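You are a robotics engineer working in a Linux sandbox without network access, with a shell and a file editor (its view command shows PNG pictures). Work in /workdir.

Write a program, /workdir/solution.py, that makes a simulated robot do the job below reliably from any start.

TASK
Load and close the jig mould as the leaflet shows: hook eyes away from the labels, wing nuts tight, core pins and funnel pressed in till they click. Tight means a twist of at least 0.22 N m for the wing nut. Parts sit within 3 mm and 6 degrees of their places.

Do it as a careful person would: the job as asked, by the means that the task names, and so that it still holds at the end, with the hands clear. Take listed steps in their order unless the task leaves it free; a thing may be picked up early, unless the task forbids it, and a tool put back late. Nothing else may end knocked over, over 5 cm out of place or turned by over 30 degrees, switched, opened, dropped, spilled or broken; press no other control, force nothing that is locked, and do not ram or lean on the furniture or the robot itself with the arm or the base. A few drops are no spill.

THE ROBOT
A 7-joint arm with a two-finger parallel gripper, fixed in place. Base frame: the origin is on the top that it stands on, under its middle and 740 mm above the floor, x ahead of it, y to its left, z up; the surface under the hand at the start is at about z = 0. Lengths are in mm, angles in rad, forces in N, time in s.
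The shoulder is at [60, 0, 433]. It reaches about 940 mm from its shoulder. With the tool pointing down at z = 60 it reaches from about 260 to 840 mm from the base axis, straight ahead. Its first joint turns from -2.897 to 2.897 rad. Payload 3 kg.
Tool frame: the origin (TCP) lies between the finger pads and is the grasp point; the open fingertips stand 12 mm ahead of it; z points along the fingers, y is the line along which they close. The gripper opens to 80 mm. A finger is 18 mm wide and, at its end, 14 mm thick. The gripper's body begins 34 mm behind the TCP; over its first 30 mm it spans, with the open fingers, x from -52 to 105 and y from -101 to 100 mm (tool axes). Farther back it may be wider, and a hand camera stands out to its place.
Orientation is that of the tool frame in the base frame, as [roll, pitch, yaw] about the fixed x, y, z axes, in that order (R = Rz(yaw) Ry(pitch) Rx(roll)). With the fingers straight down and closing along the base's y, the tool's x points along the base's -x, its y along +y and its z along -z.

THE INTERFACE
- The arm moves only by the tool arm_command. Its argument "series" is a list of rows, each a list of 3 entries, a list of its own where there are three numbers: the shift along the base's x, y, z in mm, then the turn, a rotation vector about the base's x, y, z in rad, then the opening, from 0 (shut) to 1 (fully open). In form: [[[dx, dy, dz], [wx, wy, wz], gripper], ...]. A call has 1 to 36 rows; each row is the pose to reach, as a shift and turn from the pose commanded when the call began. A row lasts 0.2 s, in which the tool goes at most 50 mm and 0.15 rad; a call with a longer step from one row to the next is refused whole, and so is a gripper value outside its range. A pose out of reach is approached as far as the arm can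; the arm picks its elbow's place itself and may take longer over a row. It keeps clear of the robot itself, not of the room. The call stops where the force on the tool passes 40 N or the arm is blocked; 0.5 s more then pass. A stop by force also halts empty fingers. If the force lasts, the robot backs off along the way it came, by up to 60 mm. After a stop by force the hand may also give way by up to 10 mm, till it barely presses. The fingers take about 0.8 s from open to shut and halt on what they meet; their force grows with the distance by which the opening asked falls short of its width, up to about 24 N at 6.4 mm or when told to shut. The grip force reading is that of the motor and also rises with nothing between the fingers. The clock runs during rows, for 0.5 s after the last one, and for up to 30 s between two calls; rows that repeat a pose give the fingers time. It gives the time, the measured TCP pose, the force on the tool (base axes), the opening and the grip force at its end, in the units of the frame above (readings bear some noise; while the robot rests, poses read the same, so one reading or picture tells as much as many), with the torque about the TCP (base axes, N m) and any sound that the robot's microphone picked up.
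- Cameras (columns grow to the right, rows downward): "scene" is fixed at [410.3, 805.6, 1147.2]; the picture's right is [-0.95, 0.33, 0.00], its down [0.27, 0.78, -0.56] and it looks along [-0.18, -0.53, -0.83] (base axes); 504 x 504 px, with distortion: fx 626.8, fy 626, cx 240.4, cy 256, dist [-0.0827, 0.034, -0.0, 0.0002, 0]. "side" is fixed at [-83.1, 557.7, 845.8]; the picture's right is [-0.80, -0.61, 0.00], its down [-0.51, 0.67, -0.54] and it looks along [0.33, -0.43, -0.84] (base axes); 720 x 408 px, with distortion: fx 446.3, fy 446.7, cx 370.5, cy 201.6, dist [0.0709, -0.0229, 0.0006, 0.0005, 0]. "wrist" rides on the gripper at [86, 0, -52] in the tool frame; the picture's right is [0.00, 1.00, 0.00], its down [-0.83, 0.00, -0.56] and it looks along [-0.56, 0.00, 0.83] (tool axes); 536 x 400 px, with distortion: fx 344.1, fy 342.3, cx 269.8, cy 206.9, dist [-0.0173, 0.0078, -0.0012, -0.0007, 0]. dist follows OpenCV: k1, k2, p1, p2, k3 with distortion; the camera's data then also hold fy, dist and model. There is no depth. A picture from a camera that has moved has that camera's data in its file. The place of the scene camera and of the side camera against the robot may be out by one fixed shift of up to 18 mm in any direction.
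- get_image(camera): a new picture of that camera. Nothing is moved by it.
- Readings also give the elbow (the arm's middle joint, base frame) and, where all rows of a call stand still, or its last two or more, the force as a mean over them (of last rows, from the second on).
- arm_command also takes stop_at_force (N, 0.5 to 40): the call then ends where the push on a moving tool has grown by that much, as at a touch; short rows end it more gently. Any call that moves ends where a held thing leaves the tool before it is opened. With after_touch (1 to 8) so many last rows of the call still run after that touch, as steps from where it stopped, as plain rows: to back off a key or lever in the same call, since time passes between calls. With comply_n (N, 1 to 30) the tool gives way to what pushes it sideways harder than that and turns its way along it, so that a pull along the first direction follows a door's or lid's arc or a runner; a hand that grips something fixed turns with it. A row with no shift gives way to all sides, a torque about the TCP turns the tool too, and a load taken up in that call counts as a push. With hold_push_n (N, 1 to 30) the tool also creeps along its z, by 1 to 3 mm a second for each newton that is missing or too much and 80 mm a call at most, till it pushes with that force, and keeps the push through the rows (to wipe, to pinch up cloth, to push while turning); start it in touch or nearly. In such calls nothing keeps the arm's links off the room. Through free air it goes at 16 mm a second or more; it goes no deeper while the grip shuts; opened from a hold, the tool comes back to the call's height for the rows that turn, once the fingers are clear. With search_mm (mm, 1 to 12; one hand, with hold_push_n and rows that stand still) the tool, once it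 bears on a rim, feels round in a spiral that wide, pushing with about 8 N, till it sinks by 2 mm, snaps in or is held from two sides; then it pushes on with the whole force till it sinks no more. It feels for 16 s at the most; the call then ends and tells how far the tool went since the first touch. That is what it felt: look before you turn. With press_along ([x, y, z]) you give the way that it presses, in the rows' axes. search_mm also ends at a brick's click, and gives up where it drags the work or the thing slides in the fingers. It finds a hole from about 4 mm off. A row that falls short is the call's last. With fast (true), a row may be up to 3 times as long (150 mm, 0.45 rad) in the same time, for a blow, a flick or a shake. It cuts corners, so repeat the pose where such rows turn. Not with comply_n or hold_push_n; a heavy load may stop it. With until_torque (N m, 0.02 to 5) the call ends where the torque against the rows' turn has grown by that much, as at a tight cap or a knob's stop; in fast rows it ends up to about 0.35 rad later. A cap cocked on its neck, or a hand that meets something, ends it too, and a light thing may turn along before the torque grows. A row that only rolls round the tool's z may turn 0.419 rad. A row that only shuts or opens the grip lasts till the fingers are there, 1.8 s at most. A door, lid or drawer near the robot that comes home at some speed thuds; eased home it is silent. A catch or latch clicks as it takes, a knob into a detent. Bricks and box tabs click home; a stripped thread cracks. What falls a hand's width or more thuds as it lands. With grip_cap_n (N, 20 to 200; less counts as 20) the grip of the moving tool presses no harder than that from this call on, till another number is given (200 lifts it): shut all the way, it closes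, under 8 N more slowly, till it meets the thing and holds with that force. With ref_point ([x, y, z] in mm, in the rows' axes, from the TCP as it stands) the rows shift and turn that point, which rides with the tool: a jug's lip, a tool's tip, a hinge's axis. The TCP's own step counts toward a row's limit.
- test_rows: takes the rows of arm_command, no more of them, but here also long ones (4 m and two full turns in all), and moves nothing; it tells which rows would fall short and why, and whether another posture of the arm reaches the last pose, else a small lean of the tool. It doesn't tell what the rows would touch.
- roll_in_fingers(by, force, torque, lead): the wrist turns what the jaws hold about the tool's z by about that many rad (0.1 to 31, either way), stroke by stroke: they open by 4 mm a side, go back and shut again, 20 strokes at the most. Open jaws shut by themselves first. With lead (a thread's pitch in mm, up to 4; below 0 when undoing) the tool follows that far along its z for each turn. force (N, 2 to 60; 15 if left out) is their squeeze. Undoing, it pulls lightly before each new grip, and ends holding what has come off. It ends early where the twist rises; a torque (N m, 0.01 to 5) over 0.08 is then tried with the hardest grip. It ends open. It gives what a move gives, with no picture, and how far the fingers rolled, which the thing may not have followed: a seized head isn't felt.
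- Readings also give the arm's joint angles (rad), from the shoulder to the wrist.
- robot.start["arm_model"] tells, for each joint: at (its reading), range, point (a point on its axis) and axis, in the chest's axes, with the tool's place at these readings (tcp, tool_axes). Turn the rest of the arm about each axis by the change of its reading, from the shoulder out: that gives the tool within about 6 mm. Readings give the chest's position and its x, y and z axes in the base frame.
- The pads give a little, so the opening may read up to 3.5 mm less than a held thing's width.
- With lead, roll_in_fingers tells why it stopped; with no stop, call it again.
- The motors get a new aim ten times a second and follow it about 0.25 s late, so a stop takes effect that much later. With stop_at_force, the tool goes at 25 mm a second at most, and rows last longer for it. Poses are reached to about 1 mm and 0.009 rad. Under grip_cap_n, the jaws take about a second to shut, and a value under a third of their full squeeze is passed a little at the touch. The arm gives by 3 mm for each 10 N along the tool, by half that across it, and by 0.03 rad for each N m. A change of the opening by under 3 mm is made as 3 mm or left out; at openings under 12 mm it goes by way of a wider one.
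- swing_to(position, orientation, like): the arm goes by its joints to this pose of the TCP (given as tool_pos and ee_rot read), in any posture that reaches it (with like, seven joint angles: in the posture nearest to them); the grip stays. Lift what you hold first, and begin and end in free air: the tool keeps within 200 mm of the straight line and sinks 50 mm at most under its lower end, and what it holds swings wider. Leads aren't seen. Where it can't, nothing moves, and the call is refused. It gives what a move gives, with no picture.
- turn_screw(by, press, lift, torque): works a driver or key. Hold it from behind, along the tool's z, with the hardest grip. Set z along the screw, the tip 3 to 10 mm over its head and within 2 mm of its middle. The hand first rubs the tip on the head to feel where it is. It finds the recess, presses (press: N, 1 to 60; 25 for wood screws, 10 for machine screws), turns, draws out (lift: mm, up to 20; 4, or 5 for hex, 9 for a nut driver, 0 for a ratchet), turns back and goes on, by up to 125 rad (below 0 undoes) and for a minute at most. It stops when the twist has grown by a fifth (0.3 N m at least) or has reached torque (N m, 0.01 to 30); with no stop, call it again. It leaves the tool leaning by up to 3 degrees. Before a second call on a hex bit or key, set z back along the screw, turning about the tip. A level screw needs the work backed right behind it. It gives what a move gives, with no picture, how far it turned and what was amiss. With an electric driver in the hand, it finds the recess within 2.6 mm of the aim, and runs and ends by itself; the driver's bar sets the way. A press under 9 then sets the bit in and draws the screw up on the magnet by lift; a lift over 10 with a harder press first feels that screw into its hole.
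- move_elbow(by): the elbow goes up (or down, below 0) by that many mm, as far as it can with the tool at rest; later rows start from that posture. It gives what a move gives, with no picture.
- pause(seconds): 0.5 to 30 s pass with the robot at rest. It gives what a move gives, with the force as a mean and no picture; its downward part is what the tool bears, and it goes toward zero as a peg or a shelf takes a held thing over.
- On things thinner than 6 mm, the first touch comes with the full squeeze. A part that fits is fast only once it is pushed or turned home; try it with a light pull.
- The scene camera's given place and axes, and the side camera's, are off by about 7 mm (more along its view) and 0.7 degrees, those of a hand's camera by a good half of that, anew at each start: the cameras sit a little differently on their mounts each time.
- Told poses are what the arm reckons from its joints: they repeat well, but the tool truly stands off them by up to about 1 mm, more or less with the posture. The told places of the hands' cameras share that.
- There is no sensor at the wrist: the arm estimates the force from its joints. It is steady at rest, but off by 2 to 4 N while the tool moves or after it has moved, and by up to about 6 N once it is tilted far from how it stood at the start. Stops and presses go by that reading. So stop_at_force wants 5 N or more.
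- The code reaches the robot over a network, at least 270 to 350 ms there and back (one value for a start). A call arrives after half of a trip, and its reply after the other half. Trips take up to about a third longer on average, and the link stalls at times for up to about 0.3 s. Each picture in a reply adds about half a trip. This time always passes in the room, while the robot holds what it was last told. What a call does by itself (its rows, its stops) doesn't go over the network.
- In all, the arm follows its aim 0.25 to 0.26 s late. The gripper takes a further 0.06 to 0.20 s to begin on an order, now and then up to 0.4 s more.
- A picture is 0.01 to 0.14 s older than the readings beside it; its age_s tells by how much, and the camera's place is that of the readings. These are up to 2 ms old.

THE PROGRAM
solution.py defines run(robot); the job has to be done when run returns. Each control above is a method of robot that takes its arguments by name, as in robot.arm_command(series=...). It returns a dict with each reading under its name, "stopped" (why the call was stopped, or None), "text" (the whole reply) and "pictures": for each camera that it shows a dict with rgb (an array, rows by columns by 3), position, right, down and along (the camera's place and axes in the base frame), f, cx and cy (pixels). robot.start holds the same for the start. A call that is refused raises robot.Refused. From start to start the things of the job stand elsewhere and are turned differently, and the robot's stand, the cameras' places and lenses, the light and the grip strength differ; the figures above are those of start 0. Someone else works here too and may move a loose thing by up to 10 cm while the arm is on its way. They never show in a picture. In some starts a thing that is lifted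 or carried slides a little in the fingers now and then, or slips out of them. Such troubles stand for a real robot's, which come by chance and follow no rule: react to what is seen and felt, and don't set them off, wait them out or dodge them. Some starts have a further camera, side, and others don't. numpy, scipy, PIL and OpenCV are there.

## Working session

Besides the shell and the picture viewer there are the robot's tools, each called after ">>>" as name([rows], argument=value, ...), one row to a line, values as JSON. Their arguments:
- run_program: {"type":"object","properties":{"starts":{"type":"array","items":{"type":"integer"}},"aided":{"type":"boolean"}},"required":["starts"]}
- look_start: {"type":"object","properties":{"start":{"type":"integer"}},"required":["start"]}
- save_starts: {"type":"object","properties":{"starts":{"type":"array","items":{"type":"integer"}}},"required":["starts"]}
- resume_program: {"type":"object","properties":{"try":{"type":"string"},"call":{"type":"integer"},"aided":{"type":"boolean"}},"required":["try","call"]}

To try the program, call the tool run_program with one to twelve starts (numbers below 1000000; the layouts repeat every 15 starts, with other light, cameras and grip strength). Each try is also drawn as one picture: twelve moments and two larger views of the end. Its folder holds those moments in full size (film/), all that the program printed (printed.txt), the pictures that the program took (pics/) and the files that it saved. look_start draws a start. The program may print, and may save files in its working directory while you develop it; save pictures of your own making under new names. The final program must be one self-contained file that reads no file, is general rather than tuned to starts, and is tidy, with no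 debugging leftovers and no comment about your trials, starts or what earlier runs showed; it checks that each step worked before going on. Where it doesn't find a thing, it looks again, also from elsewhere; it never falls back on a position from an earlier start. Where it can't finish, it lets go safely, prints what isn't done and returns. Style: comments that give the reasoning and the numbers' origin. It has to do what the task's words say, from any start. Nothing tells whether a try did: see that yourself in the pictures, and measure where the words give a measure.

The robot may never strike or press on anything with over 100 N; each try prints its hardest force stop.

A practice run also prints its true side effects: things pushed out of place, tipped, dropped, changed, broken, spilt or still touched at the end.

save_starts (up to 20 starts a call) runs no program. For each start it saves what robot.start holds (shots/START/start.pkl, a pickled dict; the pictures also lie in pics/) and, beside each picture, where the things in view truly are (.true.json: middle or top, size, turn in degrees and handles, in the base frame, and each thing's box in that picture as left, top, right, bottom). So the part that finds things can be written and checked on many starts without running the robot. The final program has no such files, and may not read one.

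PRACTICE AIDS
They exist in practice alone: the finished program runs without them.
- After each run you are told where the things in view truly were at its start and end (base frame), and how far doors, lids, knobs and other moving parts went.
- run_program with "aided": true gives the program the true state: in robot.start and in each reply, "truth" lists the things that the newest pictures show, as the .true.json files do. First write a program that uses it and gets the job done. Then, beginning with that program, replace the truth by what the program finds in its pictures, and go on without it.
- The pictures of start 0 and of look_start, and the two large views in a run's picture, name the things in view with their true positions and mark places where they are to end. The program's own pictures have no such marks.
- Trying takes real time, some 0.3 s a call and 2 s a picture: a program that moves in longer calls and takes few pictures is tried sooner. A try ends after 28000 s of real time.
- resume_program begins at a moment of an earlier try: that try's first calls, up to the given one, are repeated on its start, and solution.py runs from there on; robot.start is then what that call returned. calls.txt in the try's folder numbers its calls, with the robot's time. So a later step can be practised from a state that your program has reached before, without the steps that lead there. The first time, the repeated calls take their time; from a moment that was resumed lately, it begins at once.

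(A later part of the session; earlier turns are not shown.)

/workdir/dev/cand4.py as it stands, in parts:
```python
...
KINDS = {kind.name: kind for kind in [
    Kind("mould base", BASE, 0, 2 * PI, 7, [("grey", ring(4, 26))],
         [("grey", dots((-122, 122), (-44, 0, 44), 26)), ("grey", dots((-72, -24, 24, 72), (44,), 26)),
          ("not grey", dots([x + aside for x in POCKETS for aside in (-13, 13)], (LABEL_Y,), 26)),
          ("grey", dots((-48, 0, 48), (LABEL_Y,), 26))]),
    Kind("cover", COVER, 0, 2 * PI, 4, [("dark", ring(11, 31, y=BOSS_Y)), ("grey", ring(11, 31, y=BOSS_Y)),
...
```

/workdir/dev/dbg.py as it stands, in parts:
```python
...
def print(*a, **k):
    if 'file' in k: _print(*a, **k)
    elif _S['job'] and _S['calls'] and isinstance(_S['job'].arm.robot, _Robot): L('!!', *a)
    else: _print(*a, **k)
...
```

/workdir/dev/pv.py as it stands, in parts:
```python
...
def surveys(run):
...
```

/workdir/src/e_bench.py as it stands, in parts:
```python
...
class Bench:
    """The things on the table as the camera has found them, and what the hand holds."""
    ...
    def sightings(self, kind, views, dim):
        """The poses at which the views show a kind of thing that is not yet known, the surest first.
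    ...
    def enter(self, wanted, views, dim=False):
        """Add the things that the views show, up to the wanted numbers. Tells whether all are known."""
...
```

```bash
cd /workdir; sed -n 1,110p src/e_bench.py; sed -n 165,402p src/e_bench.py
```

```text
# ----------------------------------------------------------------------------------------------
# What stands where
# ----------------------------------------------------------------------------------------------

# The wrist camera's told pose on the hand: it looks 0.597 rad away from the fingers' direction.
TOLD_MOUNT = pose(86.2, 0, -51.9) @ turn([0, -0.597, 0]) @ pose(yaw=PI / 2)
# The hand behind the fingers: its body in two steps, the box on its back, the camera and the wrist.
HAND = boxes((-22, 22, -101, 101, -60, -34), (-32, 32, -101, 101, -100, -50), (-52, -28, -17, 17, -78, -44),
             (22, 105, -16, 16, -66, -34), (-46, 46, -46, 46, -220, -100))
# The robot's own plate, which hangs over the table, and its column with the 30 mm that the controller keeps.
STAND = boxes((-200, 149, -130, 220, 75, 100), (-10, 162, -60, 60, 115, 430), (-10, 135, -100, 100, 115, 430))
CARRY = 115  # at this height every load passes over the studs and nuts, and the arm still reaches its own foot


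def finger_boxes(opening, tip=12):
    return np.vstack([boxes((-9, 9, *sorted((side * opening / 2, side * (opening / 2 + out))), z0, z1))
                      for side in (-1, 1) for out, z0, z1 in ((14.5, -6, tip), (20, -16, -6), (27, -34, -16))])


def raised(place):
    """The tool pose at the carrying height, or higher where it leans so that the camera hangs low."""
    return at_height(place, max(CARRY, 90 + place[2, 3] - lowest(place, HAND)))


class Thing:
    """Something on the table. Once it is in the mould, `seat` is its pose in the mould's frame.

    A `fallen` part may lie anyhow; while it is `astray`, its place is only where it was last known.
    """

    def __init__(self, name, shape, place):
        self.name, self.shape, self.place, self.home = name, shape, place, place
        self.seat, self.fallen, self.astray = None, False, False
        self.origin, self.parted = place, None  # where the hand last took it, and where it lost it
        self.trials = 0  # how often it was sought since it was last picked up

    @property
    def middle(self):
        return apply(self.place, self.shape.middle)


class Bench:
    """The things on the table as the camera has found them, and what the hand holds."""

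    def __init__(self, robot, arm):
        self.robot, self.arm, self.mount, self.wood = robot, arm, TOLD_MOUNT, None
        self.things, self.views, self.mould, self.held, self.in_hand = [], [], None, None, None
        self.ghosts = []  # places at which a part seemed to lie, but could not be taken
        self.strangers = np.zeros((0, 4, 3))  # boxes round whatever else stands near

    def look(self, without=None):
        picture = self.robot.get_image(camera="wrist")["pictures"]["wrist"]
        camera = pose(*picture["position"])
        axes = np.array([picture[axis] for axis in ("right", "down", "along")]).T
        camera[:3, :3] = Rotation.from_matrix(axes).as_matrix()
        tool = camera @ inverse(TOLD_MOUNT)
        self.arm.error = tool[:3, 3] - self.arm.reading["tool_pos"]
        if self.held:
            self.held.place = tool @ self.in_hand
        return View(picture, tool, self.arm.width, self.mount, self.wood, self.located(without))

    def located(self, *but):
        return [thing for thing in self.things if not thing.astray and thing not in but]

    def loose(self, name):
        return [thing for thing in self.things if thing.name == name and thing.seat is None]

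    def seated(self, name=None):
        return [thing for thing in self.things if thing.seat is not None and name in (None, thing.name)]

    def seat(self, thing, seat):
        thing.seat, thing.place = seat, self.mould.place @ seat

    # --- room for the hand

    def obstacles(self, *but):
        return np.vstack([STAND] + [moved(thing.place, thing.shape.boxes) for thing in self.located(self.held, *but)])

    def clear(self, path):
        """Whether the hand and its load pass everything that is known by 2 mm or more."""
        load = [moved(self.in_hand, self.held.shape.boxes)] if self.held else []
        solids, obstacles = np.vstack([HAND, finger_boxes(self.arm.width), *load]), self.obstacles()
        return all(gap(moved(place, solids), obstacles) > 2 for place in between(path[0], path, 25))

    def travel(self, goal, then=()):
        self.arm.travel(goal, then, self.clear, 30 if self.held else 40)

    def travel_over(self, thing):
        """Stand above a part in the mould, with the fingers closing along the mould or as nearly so as may be."""
        self.arm.rise(CARRY)
        overs = [hand(*thing.middle[:2], CARRY, yaw_of(self.mould.place) + half + aside)
                 for aside in (0, 0.5, -0.5) for half in (-PI / 2, PI / 2)]
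        for over in sorted(overs[:2], key=lambda over: np.linalg.norm(turn_between(self.arm.place, over))) + overs[2:]:
            with contextlib.suppress(NoWay):
                return self.travel(over)
        raise NoWay(f"no way to look at the {thing.name}")

    def free_spots(self):
        """The roomiest spots in easy reach, so near the things' first places that the table is known there."""
        homes = np.array([thing.home[:2, 3] for thing in self.things if thing.shape is not LEAFLET])
        solids, azimuth = np.vstack([self.obstacles(), self.strangers]), to_polar(self.mould.place)[1]
        spots = [from_polar([radius, azimuth + aside, 0, 0, 0, 0])[:2, 3] for radius in range(320, 561, 40)
                 for aside in np.arange(-1.5, 1.5, 0.1)]
        rated = [(min(130, gap(boxes((x - 1, x + 1, y - 1, y + 1, 0, 20)), solids))
                  - 0.03 * distance(pose(x, y), self.arm.place), x, y)
                 for x, y in spots if np.linalg.norm(homes - (x, y), axis=1).min() < 120]
        return [(x, y) for room, x, y in sorted(rated, reverse=True)[:8] if room > 40]

    # --- looking round

                self.travel(from_polar([np.clip(radius, 225, 720), azimuth, CARRY + 25, yaws.pop(0), 0, 0]))
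                views.append(self.look())
        return views

    def sightings(self, kind, views, dim):
        """The poses at which the views show a kind of thing that is not yet known, the surest first.

        A dowel's shank mirrors the wood round it, so it is sought only in its holes, where a faint sighting will do.
        Likenesses come from clutter, so with `dim` a fainter one also does for what lies alone on the bare wood.
        """
        found, height, holes = [], kind.height, [(hole[:2, 3], 4) for hole in self.dowel_holes()]
        least = {DOWEL: 0.3, FUNNEL: 0.41}.get(kind.shape, 0.48)  # between the scores of the parts and of likenesses
        for view in views:
            eye, areas = view.camera[:3, 3], holes if kind.shape is DOWEL else [(view.middle(), 380)]
            for score, place in itertools.chain(*(view.search(kind, height, *area) for area in areas)):
                top = apply(place, kind.rings[0][1].mean(0))
                behind = (eye + (top - eye) * (eye[2] + 2) / (eye[2] - top[2]))[None]
                taller = [thing for thing in self.located() if thing.place[2, 3] + thing.shape.top > height + 3
                          and not (thing.shape is HOLDER and kind.shape in IN_HOLES)]
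                alone = view.likeness(("wood", ring(kind.radius + 22, 0, count=24)), np.r_[top[:2], 0, 0][None]) > 0.89
                if not any(thing.shape.hides(apply(back, behind), apply(back, eye), 2)[0]
                           for thing in taller for back in [inverse(thing.place)]):
                    found.append((score + 0.15 * (dim and alone[0]), place))
        # What stands at the height that was assumed is seen at the same place from elsewhere.
        ranked = []
        for score, place in found:
            others = [other for other, there in found if there is not place and distance(there, place) < 4]
            if score > least and to_polar(place)[0] < 880 and self.refutals(kind.shape, place) < 2:
                ranked.append((score + 0.3 * max(others, default=0), place))
        places = []
        for _, place in sorted(ranked, key=lambda sighting: -sighting[0]):
            if all(distance(place, other) > 18 for other in places + [thing.place for thing in self.loose(kind.name)]):
                places.append(place)
        return places

    def enter(self, wanted, views, dim=False):
        """Add the things that the views show, up to the wanted numbers. Tells whether all are known."""
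        for name, count in wanted.items():
            if name == "dowel":
                self.enter_holder()
            missing = count - len(self.loose(name))
            if missing > 0:
                self.things += [Thing(name, KINDS[name].shape, place)
                                for place in self.sightings(KINDS[name], views, dim)[:missing]]
        return all(len(self.loose(name)) == count for name, count in wanted.items())

    def find_mould(self):
        """Look round the robot till the mould's base is seen, and calibrate the camera on the way."""
        views = []
        sweeps = (320, (-90, -55, -20, 15, 50)), (580, range(-100, 61, 27)), (380, (-160, -125, 85, 120, 155))
        for radius, degrees in sweeps:
            views += self.views_of([AXIS + radius * np.array([np.cos(a), np.sin(a)]) for a in np.radians(degrees)])
            # Most of what is seen is the table's top; all tints are judged against its colour.
            self.wood = np.median([chroma(view.image[::4, ::4]) for view in views], (0, 1, 2))
            for view in views:
                view.wood = self.wood
            self.mount = calibrate(views, TOLD_MOUNT)
            if self.enter({"mould base": 1}, views):
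                self.mould = self.things[0]
                return views
        raise Trouble("the mould's base was not found")

    def find_mould_again(self):
        """Seek the mould round its last place, by its cover once that is on."""
        top = self.uppermost()
        for x, y in ((0, 0), (0, 90), (-110, 40), (110, 40)):
            view = self.look_down_at(*apply(self.mould.place, (x, y, 0))[:2])
            if view is None:
                continue
            if self.fit_mould(view) > 0.4:
                return
            view.things = []
            for score, place in view.search(KINDS[top.name], top.place[2, 3], top.place[:2, 3], 150)[:1]:
                if score > 0.35:
                    self.move_mould(at_height(place, 0))
                    if top is self.mould:  # before the cover is on, only someone else can have moved it
                        self.mould.home = self.mould.place
                    return
        raise Trouble("the mould was not found again")

    def survey(self, wanted):
        """Find the wanted loose things anew: round the mould first, then further out, then by the robot."""
        first = self.mould is None
        views = self.find_mould() if first else self.find_mould_again() or []
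        former = [thing for name in wanted for thing in self.loose(name) if thing.astray or not thing.fallen]
        self.things = [thing for thing in self.things if thing not in former]
        rounds = [[(-290, -60), (-290, 120), (0, 190), (280, 100), (280, -60)],
                  [(-430, -150), (-450, 50), (-330, 270), (-130, 60), (130, 60), (330, 270), (450, 50), (430, -170)]]
        for spots in rounds:
            views += self.views_of(apply(self.mould.place, [(*spot, 0) for spot in spots])[:, :2])
            if first and spots is rounds[0]:
                self.mount = calibrate(views, self.mount, [(BASE, self.mould.place)])
                self.enter({"leaflet": 1}, views)
            if self.enter(wanted, views):
                break
        self.views = views
        self.enter_rack(views)
        # What is not in its place may have been knocked over; it is sought from close by when its turn comes.
        former += [Thing("dowel", DOWEL, hole) for hole in self.dowel_holes()]
        former.sort(key=lambda old: -min([distance(old.place, new.place) for new in self.loose(old.name)], default=0))
        for thing in former:
            if len(self.loose(thing.name)) < wanted[thing.name]:
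                self.things.append(thing)
                self.lose(thing)
        if first:
            self.enter_strangers(views)
        self.descend()

    def enter_holder(self):
        """The pins wait in a row along one side of their holder, the funnel and the dowels on the other."""
        for funnel in (thing.place[:2, 3] for thing in self.loose("funnel") if not thing.fallen):
            pins = np.array([pin.place[:2, 3] for pin in self.loose("core pin")
                             if not pin.fallen and np.hypot(*pin.place[:2, 3] - funnel) < 140])
            if len(pins) > 1:
                across = np.linalg.svd(pins - pins.mean(0))[2][1]
                x, y = across * np.sign(across @ (funnel - pins[0]))
                place = pose(*funnel, 0, np.arctan2(-x, y)) @ pose(-HOLDER_FUNNEL_X, -HOLDER_Y)
                self.things = [thing for thing in self.things if thing.shape is not HOLDER]
                self.things.append(Thing("holder", HOLDER, place))

    def dowel_holes(self):
        return [holder.place @ pose(x, HOLDER_Y, KINDS["dowel"].height) for holder in self.loose("holder")
                for x in HOLDER_DOWELS_X]

    def enter_rack(self, views):
        """The hooks' rack lies under any hook that waits, in one of four ways."""
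        hooks = [hook for hook in self.loose("hook") if not hook.fallen]
        places = [at_height(hook.place @ pose(-x), 0) for hook in hooks[:1] for x in POCKETS]
        fits = [(support * len(view.visible_edges(RACK, place)), place) for view in views for guess in places
                for place, support in [view.fit(RACK, guess, [3, 3, 0, 0, 0, 0.03])]]
        if fits:
            place = max(fits, key=lambda fit: fit[0])[1]
            if not self.loose("rack"):
                self.things.append(Thing("rack", RACK, place))
            self.loose("rack")[0].place = place

    def enter_strangers(self, views):
        """Put boxes round the spots near the parts through which no view sees the table's wood."""
        parts = np.array([thing.place[:2, 3] for thing in self.things if thing.name != "leaflet"])
        spots = dots(*(np.arange(low - 200, high + 200, 15) for low, high in zip(parts.min(0), parts.max(0))), 0)
        spots = spots[np.linalg.norm(spots[:, None, :2] - parts, axis=2).min(1) < 200]
        for middle, *edges in self.obstacles():
            flat = np.array([edge * (1, 1, 0) for edge in edges if np.hypot(*edge[:2]) > 1])
            along = np.abs((spots - middle) @ unit(flat).T) - np.linalg.norm(flat, axis=1)
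            spots = spots[along.max(1) > 45]
        heights = np.zeros(len(spots))
        standing = np.ones(len(spots), bool)
        for z in (10, 50, 90, 130):
            shown, free = np.zeros(len(spots), bool), np.zeros(len(spots), bool)
            for view in views:
                shows = view.shows(spots + (0, 0, z))
                shown |= shows
                free |= shows & (view.likeness(("wood", ring(4, z)), np.c_[spots, heights * 0]) > 0.3)
            standing &= ~free & (shown | (z > 10))
            heights[standing] = z + 30
        self.strangers = boxes(*[(x - 8, x + 8, y - 8, y + 8, 0, top) for (x, y, _), top in zip(spots, heights) if top])

    # --- parts that have fallen

    def lose(self, thing):
        if thing is self.held:
            thing.place, self.held = self.arm.place @ self.in_hand, None
        if thing.parted is None:
            thing.parted = thing.middle
        thing.seat, thing.fallen, thing.astray = None, True, True

    def refute(self, thing):
        """Note that the fallen part could not be taken where it seemed to lie."""
        self.ghosts.append(thing.middle)
        self.lose(thing)

    def refutals(self, shape, place):
        return sum(np.linalg.norm(apply(place, shape.middle) - ghost) < 6 for ghost in self.ghosts)

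    def find_again(self, thing, seat):
        """Seek a part that has gone astray: where it was last, and round about unless it is plainly there."""
        self.arm.rise(CARRY)
        self.arm.grip(80)
        spots = [thing.middle, thing.parted, apply(thing.origin, thing.shape.middle),
                 *(thing.parted + ring(135, 0, count=6))]
        score, place, seen = 0.2, None, []
        for spot in spots:
            if any(np.hypot(*(spot - other)[:2]) < 40 for other in seen):
                continue
            seen.append(spot)
            views = self.views_round(spot)
            if self.back_in_hole(thing, views):
                thing.place, thing.fallen, thing.astray = thing.home, False, False
                return
            in_seat = [self.mould.place @ seat @ pose(z=up) for up in (0, 3, 6, 9)]
            for sighting in seek_fallen(thing.name, views, spot, 85, in_seat) if len(views) > 1 else ():
                if sighting[0] > score and self.may_lie(thing, sighting[1]):
                    score, place = sighting
            if score > (0.48 if FALLEN[thing.name][0] == "pale" else 0.85):  # no mere likeness scores so high
                break
        if place is None:
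            raise Lost(f"the {thing.name} was not found again")
        thing.place, thing.astray = place, False

    def back_in_hole(self, thing, views):
        """Whether two views show the part standing in the holder as it did at first."""
        return thing.shape in IN_HOLES and sum(
            score > 0.45 and distance(place, thing.home) < 4 for view in views
            for score, place in view.search(KINDS[thing.name], thing.home[2, 3], thing.home[:2, 3], 5, most=1)) > 1

    def may_lie(self, thing, place):
        """Whether a sighting can be the part: it rests on something, is no other part, and was not tried in vain."""
        middle = apply(place, thing.shape.middle)
        bearers = np.vstack([self.obstacles(thing)[len(STAND):], self.strangers])
        if thing.shape.foot(place) > 8 and gap(moved(place, thing.shape.boxes), bearers) > 6:
            return False
        for other in self.located():
            if other.shape in (thing.shape, DOWEL, PIN, NUT) and np.hypot(*(other.middle - middle)[:2]) < 6 \
                    and abs(other.middle - middle)[2] < other.shape.size + 2:
                return False
        # A pin on its head looks much like one that stands in a hole.
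        holes = [thing.home, *(self.mould.place @ pose(x + PIN_X, PIN_Y) for x in POCKETS)]
        if thing.shape is PIN and place[2, 2] > 0.8 and all(np.hypot(*(hole - place)[:2, 3]) > 4 for hole in holes):
            return False
        return self.refutals(thing.shape, place) < 3

    # --- measuring from close by

    def measure(self, thing, reach=12):
        """Measure a loose thing anew. Tells whether it is still within reach of where it was."""
        view, twist = self.look(without=thing), 0.3 * bool(KINDS[thing.name].period)
        if thing.fallen:
            if view.shown(thing.shape, thing.place) < 0.7:  # it lies behind something
                return True
            score, place = refine(thing.name, thing.place, [view], [1, 1, 0, 0, 0, 1 / thing.shape.size])
            found = score > 0.15
        else:
            place, support = view.locate(thing.shape, thing.place, reach, twist, [3, 3, 0, 0, 0, twist / 4])
            found = support > (0.3 if distance(place, thing.place) < 2 else 0.45)  # in the shade its edges are faint
        if found:
            thing.place = place
        return found
```

```bash
cd /workdir; sed -n 1,135p src/g_job.py; sed -n 440,560p src/g_job.py; ls -d */ ; ls tries 2>/dev/null | tail -5
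```

```text
# ----------------------------------------------------------------------------------------------
# The job
# ----------------------------------------------------------------------------------------------

# Heights of the parts' origins once they are seated.
INSERT_Z, HOOK_Z, DOWEL_Z, COVER_Z, TOP_Z, NUT_Z, FUNNEL_Z = 18, 33.6, 14, 36.2, 46.2, 54.2, 67.5
PITCH = 1.25  # of the M8 studs
TRIES = 10  # for each step
PARTS = {"cover": 1, **{tint + " insert": 1 for tint in INSERT_TINTS},
         "funnel": 1, "core pin": 4, "wing nut": 2, "washer": 2, "hook": 4, "dowel": 2}
# How far a part is still above its seat when it enters its hole; on a stud, when it is past the chamfers.
ENTRY = {INSERT: 8, HOOK: 3.5, DOWEL: 12, COVER: 17, WASHER: 12, NUT: 9.7, PIN: 9, FUNNEL: 12}


class Job:
    def __init__(self, robot):
        self.arm = Arm(robot)
        self.bench = Bench(robot, self.arm)
        self.hands = Hands(self.arm, self.bench)
        self.tints = None
        self.ways = {INSERT: (self.put_insert, self.settle_insert), HOOK: (self.put_hook, self.settle_hook),
                     DOWEL: (self.put_dowel, self.settle_dowel), COVER: (self.put_cover, self.settle_cover),
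                     WASHER: (self.put_washer, self.confirm), NUT: (self.put_nut, None),
                     PIN: (self.put_snap, self.settle_snap), FUNNEL: (self.put_snap, self.settle_snap)}

    def survey(self):
        self.arm.grip(80)
        self.bench.survey({name: count - len(self.bench.seated(name)) for name, count in PARTS.items()})

    def read_labels(self):
        """The inserts' tints in the order of the pockets: each goes to the label of its hue."""
        bench = self.bench
        grey = np.array(TINTS["grey"][:2])
        hues = np.zeros((len(POCKETS), 2))
        for view in bench.views:
            for k, x in enumerate(POCKETS):
                label = dots(x + np.arange(-15, 16, 3), LABEL_Y + np.array([-3.5, 3.5]), 26)
                colour = view.colour(apply(bench.mould.place, label))
                hues[k] += 0 if colour is None else chroma(colour) - bench.wood - grey
        return max(itertools.permutations(INSERT_TINTS),
                   key=lambda order: np.sum(unit(hues) * unit([TINTS[tint][:2] - grey for tint in order])))

    def persist(self, method, *arguments):
        """Do a step. Where it goes wrong: put the load down, look round if something has moved, and begin it again."""
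        trouble = None
        for _ in range(TRIES):
            try:
                if trouble:
                    print(f"Trying again: {trouble}.")
                    self.empty_hand()
                if isinstance(trouble, Lost):
                    self.survey()
                return method(*arguments)
            except (Trouble, self.arm.robot.Refused) as error:
                trouble = error
        raise Trouble(trouble)

    def empty_hand(self):
        arm, bench = self.arm, self.bench
        if bench.held:
            arm.grip(0)
            if self.hands.holds():
                self.hands.put_back()
            else:
                bench.lose(bench.held)
        arm.ease()
        if arm.width > arm.opening + 0.3:
            arm.grip(arm.width + 6)
        arm.rise(CARRY)

    def choose(self, name, seat):
        """A part for the seat and a grip on it, with the hand above it; no grip if it has fallen into the seat."""
        bench, hands = self.bench, self.hands
        if not bench.loose(name):
            self.survey()
            bench.enter({name: 1}, bench.views, dim=True)
        for _ in range(7):
            parts = bench.loose(name)
            if not parts:
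                raise Trouble(f"no {name} is in sight")
            parts = [part for part in parts if part.fallen][:1] or parts  # it may lie in the way
            first = parts[0]
            if first.astray:
                bench.find_again(first, seat)
                if self.lies_in(first, seat):
                    return first, None
            plan = hands.come_over(hands.plans(parts, seat))
            if plan:
                return plan
            if first.shape is HOOK and not first.fallen:
                hands.make_room(bench.loose("rack")[0], parts, seat)
            elif first.shape is INSERT and not first.fallen or not hands.rearrange(first, seat):
                if first.shape not in TOUCHES or first.shape.foot(first.place) > 2 or first.place[2, 2] < 0.95:
                    break
                hands.make_room(first, [first], seat)
        if first.fallen:
            bench.refute(first)
        raise NoWay(f"no way to the {name}")

    def lies_in(self, thing, seat):
        """Whether a part that was let fall has found its way in, so that a push will do. That is tried twice."""
        off = inverse(self.bench.mould.place @ seat) @ thing.place
        thing.trials += 1
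        return (thing.shape is not NUT and thing.trials < 3 and np.hypot(*off[:2, 3]) < 2.8 and off[2, 2] > 0.98
                and off[2, 3] < ENTRY[thing.shape] - 1.5 and (thing.shape in ANY_TURN or abs(yaw_of(off)) < 0.09))

    def install(self, name, seat):
        """Fetch a part, put it in, and settle and check it there."""
        thing, grip = self.choose(name, seat)
        put_in, settle_in = self.ways[thing.shape]
        if grip:
            self.hands.pick(thing, grip)
            self.arm.clicked, thing.trials = False, 0
        try:
            if grip:
                put_in(seat)
            else:
                self.bench.seat(thing, seat)
                self.bench.travel_over(thing)
            if settle_in:
                settle_in(thing)
        except Trouble:
            if thing.seat is not None:
                self.bench.lose(thing)
            raise
        self.hands.mishaps.clear()

    def sink(self, seat):
        """Lower the load till it bears. If that is on the rim, feel for the way in."""
        arm, hands = self.arm, self.hands
        arm.lower(arm.height - hands.above(seat) - 3, 1.3)
        if hands.above(seat) > ENTRY[self.bench.held.shape] - 1.5:
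            arm.press(14, 5, search_mm=3)

    @contextlib.contextmanager
        raise Trouble("the wing nut does not get tight")

    # --- the steps

    def find_parts(self):
        self.survey()
        self.tints = self.read_labels()

    def load_insert(self, pocket):
        self.install(self.tints[pocket] + " insert", pose(POCKETS[pocket], 0, INSERT_Z))

    def load_hook(self, pocket):
        insert = self.bench.seated(self.tints[pocket] + " insert")[0]
        self.install("hook", insert.seat @ pose(-0.3, -3, HOOK_Z - INSERT_Z))

    def check_hook(self, pocket):
        """A part that fell may have knocked a hook out, and the cover will hide that."""
        bench = self.bench
        hooks = [hook for hook in bench.seated("hook") if abs(hook.seat[0, 3] - POCKETS[pocket]) < 10]
        if hooks and any(thing.fallen for thing in bench.seated("hook") + bench.seated("dowel")):
            bench.travel_over(hooks[0])
            try:
                self.settle_hook(hooks[0])
            except Trouble:
                bench.lose(hooks.pop())
        if not hooks:
            self.load_hook(pocket)

    def put_rack_back(self):
        for rack in self.bench.loose("rack"):
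            for _ in range(3):
                if distance(rack.place, rack.home) > 20:
                    self.hands.slide(rack, (rack.home - rack.place)[:2, 3])
            if distance(rack.place, rack.home) > 40:
                raise Trouble("the rack does not go back to its place")

    def draw_mould_out(self):
        """The hand can turn right round a stud only from 230 mm off the arm's axis, so the mould is slid out."""
        bench, mould = self.bench, self.bench.mould
        others = np.vstack([bench.obstacles(mould, *bench.seated()), bench.strangers])
        least, place = min(4, gap(moved(mould.place, BASE.boxes), others) - 0.5), mould.place
        while min(to_polar(place @ pose(x, STUD_Y))[0] for x in ENDS) < 233 and distance(place, mould.place) < 100:
            if gap(moved(place @ pose(y=5), BASE.boxes), others) < least:
                break
            place = place @ pose(y=5)
        self.hands.draw_mould(place[:2, 3], 7)

    def put_mould_back(self):
        self.hands.draw_mould(self.bench.mould.home[:2, 3], 30)

    def steps(self):
        """The job in the leaflet's order, as (name, method, arguments)."""
        install = self.install
        return [("finding the parts", self.find_parts),
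                *[(f"insert {k + 1}", self.load_insert, k) for k in range(4)],
                *[(f"hook {k + 1}", self.load_hook, k) for k in range(4)],
                ("putting the hooks' rack back", self.put_rack_back),
                *[(f"dowel {k + 1}", install, "dowel", pose(x, DOWEL_Y, DOWEL_Z)) for k, x in enumerate(ENDS)],
                *[(f"checking hook {k + 1}", self.check_hook, k) for k in range(4)],
                ("the cover", install, "cover", pose(z=COVER_Z)),
                ("drawing the mould out", self.draw_mould_out),
                *[(f"washer {k + 1}", install, "washer", pose(x, STUD_Y, TOP_Z)) for k, x in enumerate(ENDS)],
                ("wing nut 1", install, "wing nut", pose(ENDS[0], STUD_Y, NUT_Z)),
                # The studs stand outside the inserts that carry the cover, so one tight nut alone would tip it.
                ("running wing nut 1 down", self.screw, ENDS[0], False),
                ("wing nut 2", install, "wing nut", pose(ENDS[1], STUD_Y, NUT_Z)),
                ("tightening wing nut 2", self.screw, ENDS[1], True),
                ("tightening wing nut 1", self.screw, ENDS[0], True),
                ("checking wing nut 2", self.screw, ENDS[1], True),
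                ("putting the mould back", self.put_mould_back),
                *[(f"core pin {k + 1}", install, "core pin", pose(x + PIN_X, PIN_Y, TOP_Z))
                  for k, x in enumerate(POCKETS)],
                ("the funnel", install, "funnel", pose(0, BOSS_Y, FUNNEL_Z)),
                ("clearing the hand", self.bench.climb)]

    def give_up(self):
        """Leave nothing in the hand: if the load cannot go back, it is set down where it is."""
        arm = self.arm
        try:
            self.empty_hand()
            self.bench.climb()
        except (Trouble, arm.robot.Refused):
            if self.hands.holds():
                arm.lower(12)
                arm.grip(arm.width + 10)
                arm.command(between(arm.place, [shifted(arm.place, z=50)], 15))


def run(robot):
    job, undone = Job(robot), []
    steps = job.steps()
    for number, (name, method, *arguments) in enumerate(steps):
        try:
            job.persist(method, *arguments)
        except Trouble as trouble:
            print(f"Gave up on {name}: {trouble}.")
            if method in (job.put_rack_back, job.draw_mould_out, job.put_mould_back):  # the rest may go without these
                undone.append(name)
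                continue
            undone += [step[0] for step in steps[number:]]
            job.give_up()
            break
    print(f"Not done: {', '.join(undone)}." if undone else "The mould is loaded and closed.")
dev/
pics/
runs/
shots/
src/
start0/
view/
```

```bash
cd /workdir; ls runs | tail -3; ls runs/055*; cat runs/055*/printed.txt | tail -30; cat dev/t64.py; cat dev/t65.py; cat dev/pv.py; cat dev/dbg.py
```

```text
054_start224
054_start225
055_start223
calls.txt
film
film.png
pics
printed.txt
solution.py
Trying again: the arm stopped in row 4: the held thing left the tool.
Trying again: the washer is not where it was.
Trying again: the wing nut is not where it was.
Trying again: the wing nut is not where it was.
Trying again: the wing nut is not where it was.
Trying again: the wing nut is not where it was.
Trying again: the wing nut is not where it was.
Trying again: the wing nut is not where it was.
Trying again: the wing nut is not where it was.
Trying again: the wing nut is not where it was.
Trying again: the wing nut is not where it was.
Gave up on wing nut 1: the fingers did not close on the wing nut.
Not done: wing nut 1, running wing nut 1 down, wing nut 2, tightening wing nut 2, tightening wing nut 1, checking wing nut 2, putting the mould back, core pin 1, core pin 2, core pin 3, core pin 4, the funnel, clearing the hand.
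from pv import *
G=surveys('055_start223'); print([len(g) for g in G]); V=G[0]; m=inverse(V[0].tool)@V[0].camera
F=sorted(glob.glob('/workdir/runs/055_start223/pics/*_wrist.png'),key=lambda f:int(os.path.basename(f).split('_')[0]))
L=[]
for f in F:
    n=int(os.path.basename(f).split('_')[0]); v=pic(f,m,V[0].wood,34)
    if n>560 and v.tool[2,3]<250: L.append((n,v)); print(n,P6(v.tool))
pickle.dump((m,V[0].wood),open('t64.pk','wb'))
tile([draw(v,[],k=0.88,crop=False,text=str(n)) for n,v in L[-16:]])
from pv import *
m,wood=pickle.load(open('t64.pk','rb')); k=KINDS['wing nut']
def V(ns,o=80): return [pic(f'/workdir/runs/055_start223/pics/{n}_wrist.png',m,wood,o) for n in ns]
P=pose(534,215,0,np.radians(-127))
for ns,spot in (((808,811,814),(534,215,10)),((881,884,887),(534,215,10)),((817,820,823),(651,280,10))):
    W=V(ns)
    print(ns,[(round(float(s),2),P6(p).round().tolist()) for s,p in seek_fallen('wing nut',W,np.array(spot,float),85)[:4]])
    for v in W:
        print('    ',[(round(float(s),2),*P6(p)[[0,1,5]].round().tolist()) for s,p in v.search(k,0,np.array(spot),100)], round(v.locate(NUT,P,12,0.3,[3,3,0,0,0,.075])[1],2), [round(float(v.likeness((t,pts),np.array([[534,215,0,np.radians(-127)]]))[0]),2) for t,pts in k.rings+k.patches+[('pale',ring(6,11))]])
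G=surveys('055_start223')
for g in G:
    print('survey')
    for v in g:
        R=[(round(float(s),2),*p[:2,3].round().astype(int).tolist()) for c in ((534,215),(710,40)) for s,p in v.search(k,0,np.array(c),6,most=2)[:1]]
        if R: print('  ',v.middle().round(),R)
from vz import *
import json
def pic(f,mount=TOLD_MOUNT,wood=None,opening=80):
    j=json.load(open(f[:-3]+'json')); c=dict(j); c['rgb']=cv2.imread(f)[:,:,::-1].copy(); c.setdefault('f',c.get('fx'))
    return View(c,told(c)@inverse(TOLD_MOUNT),opening,mount,wood)
def surveys(run):
    F=sorted(glob.glob(f'/workdir/runs/{run}*/pics/*_wrist.png'),key=lambda f:int(os.path.basename(f).split('_')[0]))[1:]; G=[[]]
    for f in F:
        j=json.load(open(f[:-3]+'json'))
        if j['position'][2]>300: G[-1].append(f)
        elif G[-1]: G.append([])
    G=[g for g in G if len(g)>3]; V=[pic(f) for f in G[0][:5]]
    wood=np.median([chroma(v.image[::4,::4]) for v in V],(0,1,2))
    for v in V: v.wood=wood
    m=calibrate(V,TOLD_MOUNT); b=Bench(None,None); b.enter({'mould base':1},V); V=[pic(f,m,wood) for f in G[0][:10]]
    m=calibrate(V,m,[(BASE,b.things[0].place)])
    return [[pic(f,m,wood) for f in g] for g in G]


# ---- development only
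import pickle as _pk, time as _tm, functools as _ft, traceback as _tb
np.set_printoptions(precision=2, suppress=True, linewidth=200)
_LOG = open('log.txt', 'w'); _S = dict(n=0, calls=0, truth=[], job=None, t0=_tm.process_time(), w0=_tm.time())
def L(*a): print(f"[{_S['calls']}]", *a, file=_LOG, flush=True)
def P6(T): return np.r_[T[:3, 3], np.degrees(Rotation.from_matrix(T[:3, :3]).as_euler('xyz'))].round(1)
_TN = {'mould base': 'mould base', 'cover': 'mould cover', 'hook': 'heavy jig hook', 'dowel': 'dowel pin', 'washer': 'thick washer', 'wing nut': 'wing nut'}
_H = {'mould base': 31.5, 'cover': 15.8, 'hook': 1.1, 'dowel': 20, 'washer': 4, 'wing nut': 10.5}
def vs(thing):
    c = apply(thing.place, [0, 0, _H.get(thing.name, 9)])
    T = [t for t in _S['truth'] if t['name'] == _TN.get(thing.name, 'cavity insert' if 'insert' in thing.name else '')]
    if not T: return ''
    t = min(T, key=lambda t: np.linalg.norm(c - t['centre']))
    return f"err {(c - t['centre']).round(1)} {np.degrees(wrapped(yaw_of(thing.place) - np.radians(t['yaw']))) if thing.name in KINDS and KINDS[thing.name].period else 0:.1f}"
class _Robot:
    def __init__(s, r): s.r = r; s.start = r.start; s.Refused = r.Refused
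    def __getattr__(s, name):
        f = getattr(s.r, name)
        def call(**k):
            _S['calls'] += 1; r = f(**k)
            if r.get('truth'): _S['truth'] = r['truth']
            if name == 'arm_command':
                o = {a: b for a, b in k.items() if a not in ('series', 'press_along')}
                x = [w for w in ('heard', 'left the tool', 'out of reach') if w in r['text']]
                if o.keys() - {'until_torque'} or x or r['stopped'] or np.hypot(*r['force'][:2]) > 10:
                    L('   cmd', o, 'z', round(r['tool_pos'][2] + _S['job'].arm.error[2], 1), 'F', r['force'], 'T', r['torque'][2], 'w', r['width'], (r['stopped'] or '')[:60], *[r['text'][r['text'].index(w):][:30].split('\n')[0] for w in x])
                if 'left the tool' in r['text'] and _S['job'].bench.held: L('!! DROP', _S['job'].bench.held.name, 'at', r['tool_pos'], 't', r['time_s'], r['text'][r['text'].find('heard'):][:60] if 'heard' in r['text'] else '')
            if name == 'swing_to': L('   swing', r['joint angles'])
            if name == 'test_rows' and 'short' in r['text'] and TESTS: L('   test', len(k['series']), r['text'][:330].replace('\n', ' '))
            return r
        return call
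def _wrap(cls, name, after=None, before=None):
    f = getattr(cls, name)
    @_ft.wraps(f)
    def g(self, *a, **k):
        if before: before(self, *a, **k)
        r = f(self, *a, **k)
        if after: after(self, r, *a, **k)
        return r
    setattr(cls, name, g)
def _look(b, v, without=None):
    _S['n'] += 1
    c = dict(v.picture, tool=v.tool, width=v.opening, mount=b.mount, wood=b.wood, truth=_S['truth'], call=_S['calls'], in_hand=b.in_hand,
             things=[(t.name, t.place, t.seat, t is b.held, t is without or t.astray) for t in b.things])
    _pk.dump(c, open(f"v{_S['n']:03d}.pkl", 'wb'))
_wrap(Bench, 'look', _look)
def _survey(b, r, wanted):
    L('survey', len(b.views), 'views; mount', P6(inverse(TOLD_MOUNT) @ b.mount), 'strangers', len(b.strangers), 'cpu', round(_tm.process_time() - _S['t0']))
    L('   ', '; '.join(f"{t.name} {t.place[0,3]:.0f},{t.place[1,3]:.0f},{np.degrees(yaw_of(t.place)):.0f}" for t in b.things if t.seat is None))
_wrap(Bench, 'survey', _survey)
_wrap(Bench, 'measure', lambda b, r, t, *a: L(f" v{_S['n']} measure", t.name, r, vs(t)))
_wrap(Bench, 'fit_mould', lambda b, r, v: L(f" v{_S['n']} mould", round(r, 2), b.mould.place[:3, 3], round(np.degrees(yaw_of(b.mould.place)), 2)))
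_wrap(Bench, 'measure_held', lambda b, r, v: L(f" v{_S['n']} held", round(r, 2), P6(b.in_hand @ _S['job'].hands.grip.place), vs(b.held)))
_wrap(Hands, 'pick', lambda h, r, t, g: L(' picked', t.name, P6(g.place), 'w', h.arm.width, 'q', h.arm.joints))
_wrap(Hands, 'let_go', None, lambda h, s, *m: L(' let go at', round(h.above(s), 1)))
_wrap(Job, 'push_home', lambda j, r, *a: L(' pushed', round(r, 1), j.arm.clicked))
_touching = Job.touching
@contextlib.contextmanager
def _touch(j, t, s, o):
    with _touching(j, t, s, o) as p:
        a = p(); yield p
        if t.shape is HOOK: L(' touched', s, round(a, 1), round(p(), 1), j.arm.reading['force'])
Job.touching = _touch
_wrap(Job, 'inspect', lambda j, r, t: L(f" v{_S['n']} inspect", None if r is None else P6(r), vs(t)))
_wrap(Job, 'measure_nut', lambda j, r, t: L(f" v{_S['n']} nut gap", round(r, 2), round(np.degrees(yaw_of(t.place))), vs(t)))
_wrap(Job, 'leave_nut', lambda j, r, t, a: L(f" stroke {(a - yaw_of(j.arm.place) + .3) % (2 * PI) - .3:.1f} borne {r:.2f} w {_S['w']}"), lambda j, *a: _S.update(w=j.arm.width))
_wrap(Hands, 'draw_mould', None, lambda h, g, n: L(' draw to', g))
_wrap(Hands, 'put_back', None, lambda h: L(' put back'))
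_wrap(Job, 'wrist_range', lambda j, r: L(' range', np.array(r)))
_wrap(Bench, 'follow', lambda b, r, t, *a: L(f" v{_S['n']} follow", t.name, P6(t.place), vs(t)))
_wrap(Hands, 'slide', lambda h, r, t, s, *a: L(' slid', t.name, np.array(s), r), lambda h, t, s, *a: L(' slide', t.name, P6(t.place), np.array(s)))
_SH = {k: v for k, v in globals().items() if isinstance(v, Shape)}
class _P(_pk.Pickler):
    def persistent_id(s, o):
        if isinstance(o, Shape): return next(k for k, v in _SH.items() if v is o)
        if isinstance(o, _Robot): return 'robot'
        if isinstance(o, View): return 'view'
        if isinstance(o, (Job, Arm, Bench, Hands)): return type(o).__name__
        if isinstance(o, (Thing, Chain, Grip)):
            if id(o) in s.seen: return ('ref', id(o))
            s.seen[id(o)] = o; return ('obj', id(o), type(o).__name__, o.__dict__)
def _save(job, k):
    with open(f'state_{k:02d}.pk', 'wb') as f:
        p = _P(f); p.seen = {}
        p.dump(dict(step=k, call=_S['calls'], n=_S['n'], parts=[{a: b for a, b in o.__dict__.items() if a != 'reading'} for o in (job, job.arm, job.bench, job.hands)]))
def _load(job, robot):
    import io, base64, zlib
    seen = {}
    class U(_pk.Unpickler):
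        def persistent_load(s, i):
            if isinstance(i, str): return {**_SH, 'robot': robot, 'view': None, 'Job': job, 'Arm': job.arm, 'Bench': job.bench, 'Hands': job.hands}[i]
            if i[0] == 'obj':
                seen[i[1]] = o = object.__new__(globals()[i[2]]); o.__dict__.update(i[3])
            return seen[i[1]]
    d = U(io.BytesIO(zlib.decompress(base64.b64decode(STATE)))).load()
    for o, p in zip((job, job.arm, job.bench, job.hands), d['parts']): o.__dict__.update(p)
    job.bench.views = []; _S.update(calls=d['call'], n=d['n']); return d['step']
_wrap(Bench, 'find_again', lambda b, r, t, s: L(f" v{_S['n']} refound", t.name, P6(t.place), vs(t), 'cpu', round(_tm.process_time() - _S['t0'])), lambda b, t, s: L(f" v{_S['n']} seek", t.name, t.middle))
_wrap(Hands, 'set_aside', None, lambda h, roll, w: L(' set aside', roll))
_wrap(Hands, 'set_down', None, lambda h, p: L(' set down', P6(p)))
_wrap(Hands, 'close_on', lambda h, r, t, g, *a: L(' closed', t.name, 'w', h.arm.width, 'of', g.width))
_steps = Job.steps
def _logged(job):
    first = _load(job, job.arm.robot) if STATE else 0
    S = [(k, s) for k, s in enumerate(_steps(job))][first:STOP]
    _S['todo'] = [(k, s[0]) for k, s in S if k not in SKIP]
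    return [s for k, s in S if k not in SKIP]
Job.steps = _logged
_persist = Job.persist
def _go_on(job, *a):
    k, name = _S['todo'].pop(0); _save(job, k); _S['k'] = k
    L('==', k, name, 't', job.arm.reading['time_s'], 'cpu', round(_tm.process_time() - _S['t0']), 'wall', round(_tm.time() - _S['w0']), _tm.strftime('%H:%M') if k < 1 else '')
    if not GO_ON: return _persist(job, *a)
    try: _persist(job, *a)
    except Exception as e:
        L('!! FAILED', repr(e), _tb.format_exc()[-500:] if not isinstance(e, Trouble) else '')
        try: job.empty_hand()
        except Exception as e: L('!! FAILED to empty', repr(e)); job.bench.held = None
Job.persist = _go_on
_chain = Chain.__init__
Chain.__init__ = lambda c, start: None if STATE else _chain(c, start)
_wrap(Job, '__init__', lambda j, r, *a: _S.update(job=j))
_run, _print = run, print
def print(*a, **k):
    if 'file' in k: _print(*a, **k)
    elif _S['job'] and _S['calls'] and isinstance(_S['job'].arm.robot, _Robot): L('!!', *a)
    else: _print(*a, **k)
def run(robot):
    try: _run(_Robot(robot))
    except Exception: print(_tb.format_exc()[-1200:])
    L('== end t', _S['job'].arm.reading['time_s'], 'cpu', round(_tm.process_time() - _S['t0']), 'wall', round(_tm.time() - _S['w0']))
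STOP, STATE, SKIP, TESTS, GO_ON = None, None, (), False, False
# drops put in on purpose, to practise the recovery (development only)
INJECT = 0
import random as _rd
_bring = Hands.bring
_seek = seek_fallen
def seek_fallen(*a):
    r = _seek(*a); L('   seen', *[f"{s:.2f}@{apply(p, KINDS[a[0]].shape.middle).round()}" for s, p in r[:3]]); return r
def _dropping(h, seat, hover):
    arm, bench = h.arm, h.bench
    if 'rng' not in _S:
        _S['rng'] = _rd.Random(int(arm.robot.start['pictures']['wrist']['rgb'].sum()))
        _S['drops'] = set(INJECT if isinstance(INJECT, tuple) else [_S['rng'].choice(g) for g in INJECT] if INJECT else ())
    rng = _S['rng']
    if _S['k'] not in _S['drops']: return _bring(h, seat, hover)
    _S['drops'].remove(_S['k'])
    there = h.seat_options(bench.held.shape, seat, inverse(bench.in_hand))[0][2]
    a, b = to_polar(arm.place), to_polar(raised(there)); b[3] = a[3] + wrapped(b[3] - a[3])
    f = rng.choice(WHERE); p = a + (b - a) * f
    if f < 0:
        low = shifted(bench.held.origin @ h.grip.place, z=19); arm.go(at_height(low, arm.height), low, step=15)
        arm.reading = arm.robot.arm_command(series=[[[0, 0, 8. * k], [0, 0, 0], min(1., (arm.width + 8) / 80)] for k in range(1, 5)]); arm.opening = arm.width
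        L('!! INJECTED', bench.held.name, 'lift', arm.place[:2, 3].round()); raise Trouble('injected')
    if bench.held.shape is not COVER and rng.random() < .3: p[5] = rng.choice([.6, -.35]); p[2] += 10
    if f > .99: p[0] += rng.uniform(-10, 30); p[1] += rng.uniform(-.12, .12)
    with contextlib.suppress(NoWay): bench.travel(from_polar(p))
    d = rng.choice([5, 15, 30]) * unit(np.array([rng.uniform(-1, 1), rng.uniform(-1, 1)]) * .2 + unit((there - from_polar(a))[:2, 3]))
    with contextlib.suppress(Trouble): arm.go(shifted(arm.place, *-2 * d))
    rows = [[[*(d * k).tolist(), 0.], [0, 0, 0], 0. if k < 2 else min(1., (arm.width + 14) / 80)] for k in range(1, 5)]
    arm.reading = arm.robot.arm_command(series=rows); arm.opening = arm.width
    L('!! INJECTED', bench.held.name, 'f', f, arm.place[:2, 3].round(), 'lean', round(p[5], 2))
    raise Trouble('injected')
Hands.bring = _dropping
WHERE = (-1, -1, -1, 0, .25, .5, .7, .85, 1.)
import warnings; warnings.simplefilter('ignore')
```

```bash
cd /workdir/dev; cat > t66.py <<'E'
from pv import *
G=surveys('055_start223')
for g in G:
    b=Bench(None,None); b.things=[]
    b.enter({'mould base':1},G[0]); 
    for dim in (False,True):
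        print(len(g),dim,[p[:2,3].round().tolist() for p in b.sightings(KINDS['wing nut'],g,dim)])
E
timeout 500 python t66.py; grep -n "get_image" ../runs/055_start223/calls.txt | wc -l; sed -n 225,352p ../src/f_hands.py
```

```text
18 False [[534.0, 213.0]]
18 True [[534.0, 213.0], [710.0, 39.0], [98.0, -381.0]]
14 False [[534.0, 214.0]]
14 True [[534.0, 214.0], [709.0, 38.0], [141.0, -361.0], [96.0, -382.0]]
169
                seat_in_reach = (there is None or self.in_reach(there) for _, _, there in options)
                if self.in_reach(thing.place @ grip.place) and any(seat_in_reach):
                    yield thing, grip

    def come_over(self, plans, shift=(0, 0)):
        """Go above the first of the plans that the arm can follow; None if there is none."""
        self.arm.rise(CARRY)
        for thing, grip in itertools.islice(plans, 40):
            high, near, there = grip.way(thing)
            with contextlib.suppress(NoWay):
                self.bench.travel(high, [near, there, shifted(there, *shift)])
                return thing, grip
        return None

    def stand_over(self, point, depth):
        """An upright pose at the point from which the hand can go so far down, and up again.

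        Close to the column the arm may have to take another posture for it.
        """
        arm = self.arm
        overs = [hand(*point, yaw_of(arm.place) + half) for half in (0, PI)]
        if arm.reaches([at_height(overs[0], arm.height), shifted(overs[0], z=-depth), shifted(overs[0], z=25)]):
            return overs[0]
        arm.rise(CARRY)
        for over in overs:
            with contextlib.suppress(NoWay):
                self.bench.travel(at_height(over, CARRY), [shifted(over, z=-depth)])
                return over
        raise Trouble("the hand cannot stand over the part")

    def make_room(self, thing, parts, seat):
        """Slide a thing by the shortest free way to where the parts (itself, or those on it) can be taken."""
        bench, group = self.bench, [thing, *(part for part in parts if part is not thing)]
        places, others = [member.place for member in group], bench.obstacles(*group)
        least = min(4, gap(moved(thing.place, thing.shape.boxes), others) - 0.5)
        demands, angles = ((20, 0.2), (8, 0.5)), np.arange(0, 2 * PI, PI / 8)
        for (room, cost), reach, angle in itertools.product(demands, range(30, 151, 20), angles):
            shift = reach * np.array([np.cos(angle), np.sin(angle)])
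            way = [moved(shifted(thing.place, *shift * share), thing.shape.boxes)
                   for share in np.arange(0.125, 1.1, 0.125)]
            if gap(np.vstack(way), others) < least or gap(way[-1], np.vstack([others, bench.strangers])) < 15:
                continue
            for member, place in zip(group, places):
                member.place = shifted(place, *shift)
            grips = [grip for grip in GRIPS[parts[0].shape] if grip.cost < cost]
            roomy = all(any(gap(moved(part.place @ grip.place, HAND), others) > room
                            for _, grip in self.plans([part], seat, grips)) for part in parts)
            for member, place in zip(group, places):
                member.place = place
            if roomy and self.slide(thing, shift, group[1:]):
                return
        raise NoWay(f"no room can be made round the {thing.name}")

    def slide(self, thing, shift, riders=()):
        """Draw a thing along the table under a fingertip. Tells whether the hand had a way to do so."""
        arm, bench = self.arm, self.bench
        others = bench.obstacles(thing, *riders)

        def free(touch):
            solids = moved(thing.place @ touch.place, np.vstack([HAND, finger_boxes(touch.opening)]))
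            return all(gap(moved(pose(*np.multiply(shift, share)), solids), others) > 2.5
                       for share in np.arange(0, 1.1, 0.125))

        ways = sorted(TOUCHES[thing.shape], key=lambda touch: touch.cost + awkwardness(thing.place @ touch.place))
        plans = ((thing, touch) for touch in ways if free(touch) and self.crowding(thing, touch) < np.inf)
        plan = self.come_over(plans, shift)
        if plan is None:
            return False
        bench.follow(thing, riders, 8)
        _, near, there = plan[1].way(thing)
        arm.grip(plan[1].opening)
        arm.go(at_height(near, arm.height), near, there @ pose(z=-8), step=20)
        arm.feel(there @ pose(z=6))
        start = arm.place
        # The pads hold better than the table does; the push is kept above the error of its reading.
        arm.press(9, 3)
        for goal in between(start, [shifted(start, *shift)], 16):
            if arm.height < start[2, 3] - 5:  # the fingertip is slipping off
                break
            arm.press(9, 0, between(arm.place, [at_height(goal, arm.height)], 4))
        arm.ease()
        for member in (thing, *riders):
            member.place = shifted(member.place, *(arm.place - start)[:2, 3])
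        arm.go(arm.place @ pose(z=-40), step=15)
        arm.rise(CARRY)
        bench.follow(thing, riders, 30)
        return True

    def pick(self, thing, grip):
        """From above the thing: look twice, since it may have been moved, and take it."""
        arm, bench = self.arm, self.bench
        arm.grip(grip.opening)
        self.mishaps.append(thing.place @ grip.place)  # till the part is in its seat
        try:
            for _ in range(2):
                if not bench.measure(thing) or self.crowding(thing, grip, 1.2) == np.inf:
                    raise Lost(f"the {thing.name} is not where it was")
                _, near, there = grip.way(thing)
                if arm.height > near[2, 3] + 10:
                    arm.go(at_height(near, arm.height), near, step=25)
            self.close_on(thing, grip, near, there)
        except Trouble as trouble:
            if thing.fallen:
                bench.refute(thing)
                raise Trouble(trouble)
            if not isinstance(trouble, Lost):  # the hand has met something unknown, and is not to go on doing so
                bench.ghosts.append(thing.middle)
            raise Lost(trouble)
        # The pads centre and square the part across themselves; along them it stays as it lay.
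        x, _, z = (inverse(arm.place) @ there)[:3, 3]
        bench.held, bench.in_hand, self.grip = thing, pose(x, 0, z) @ inverse(grip.place), grip
        thing.origin, thing.parted = thing.place, None
        arm.rise(arm.height + 15, step=5)  # pins and dowels are drawn out of holes
        arm.rise(CARRY)

    def close_on(self, thing, grip, near, there):
        arm = self.arm
        arm.trim(near)
        goal = shifted(arm.place, *(there - near)[:2, 3], there[2, 3] - arm.height)
        # The force reading swings in a quick move, so a stop counts only if it comes again in a slow one.
        arm.feel(goal @ pose(z=-8), step=3, force=7)
        if arm.feel(goal, step=1) and distance(arm.place, goal) > (4.5 if thing.fallen else 2):
            arm.go(near, step=15)
            raise Lost(f"the fingers touched something on their way to the {thing.name}")
        if not grip.least < arm.grip(0) < grip.width + 2.5:
            arm.grip(grip.opening)
            arm.go(near, step=15)
            raise Lost(f"the fingers did not close on the {thing.name}")
```

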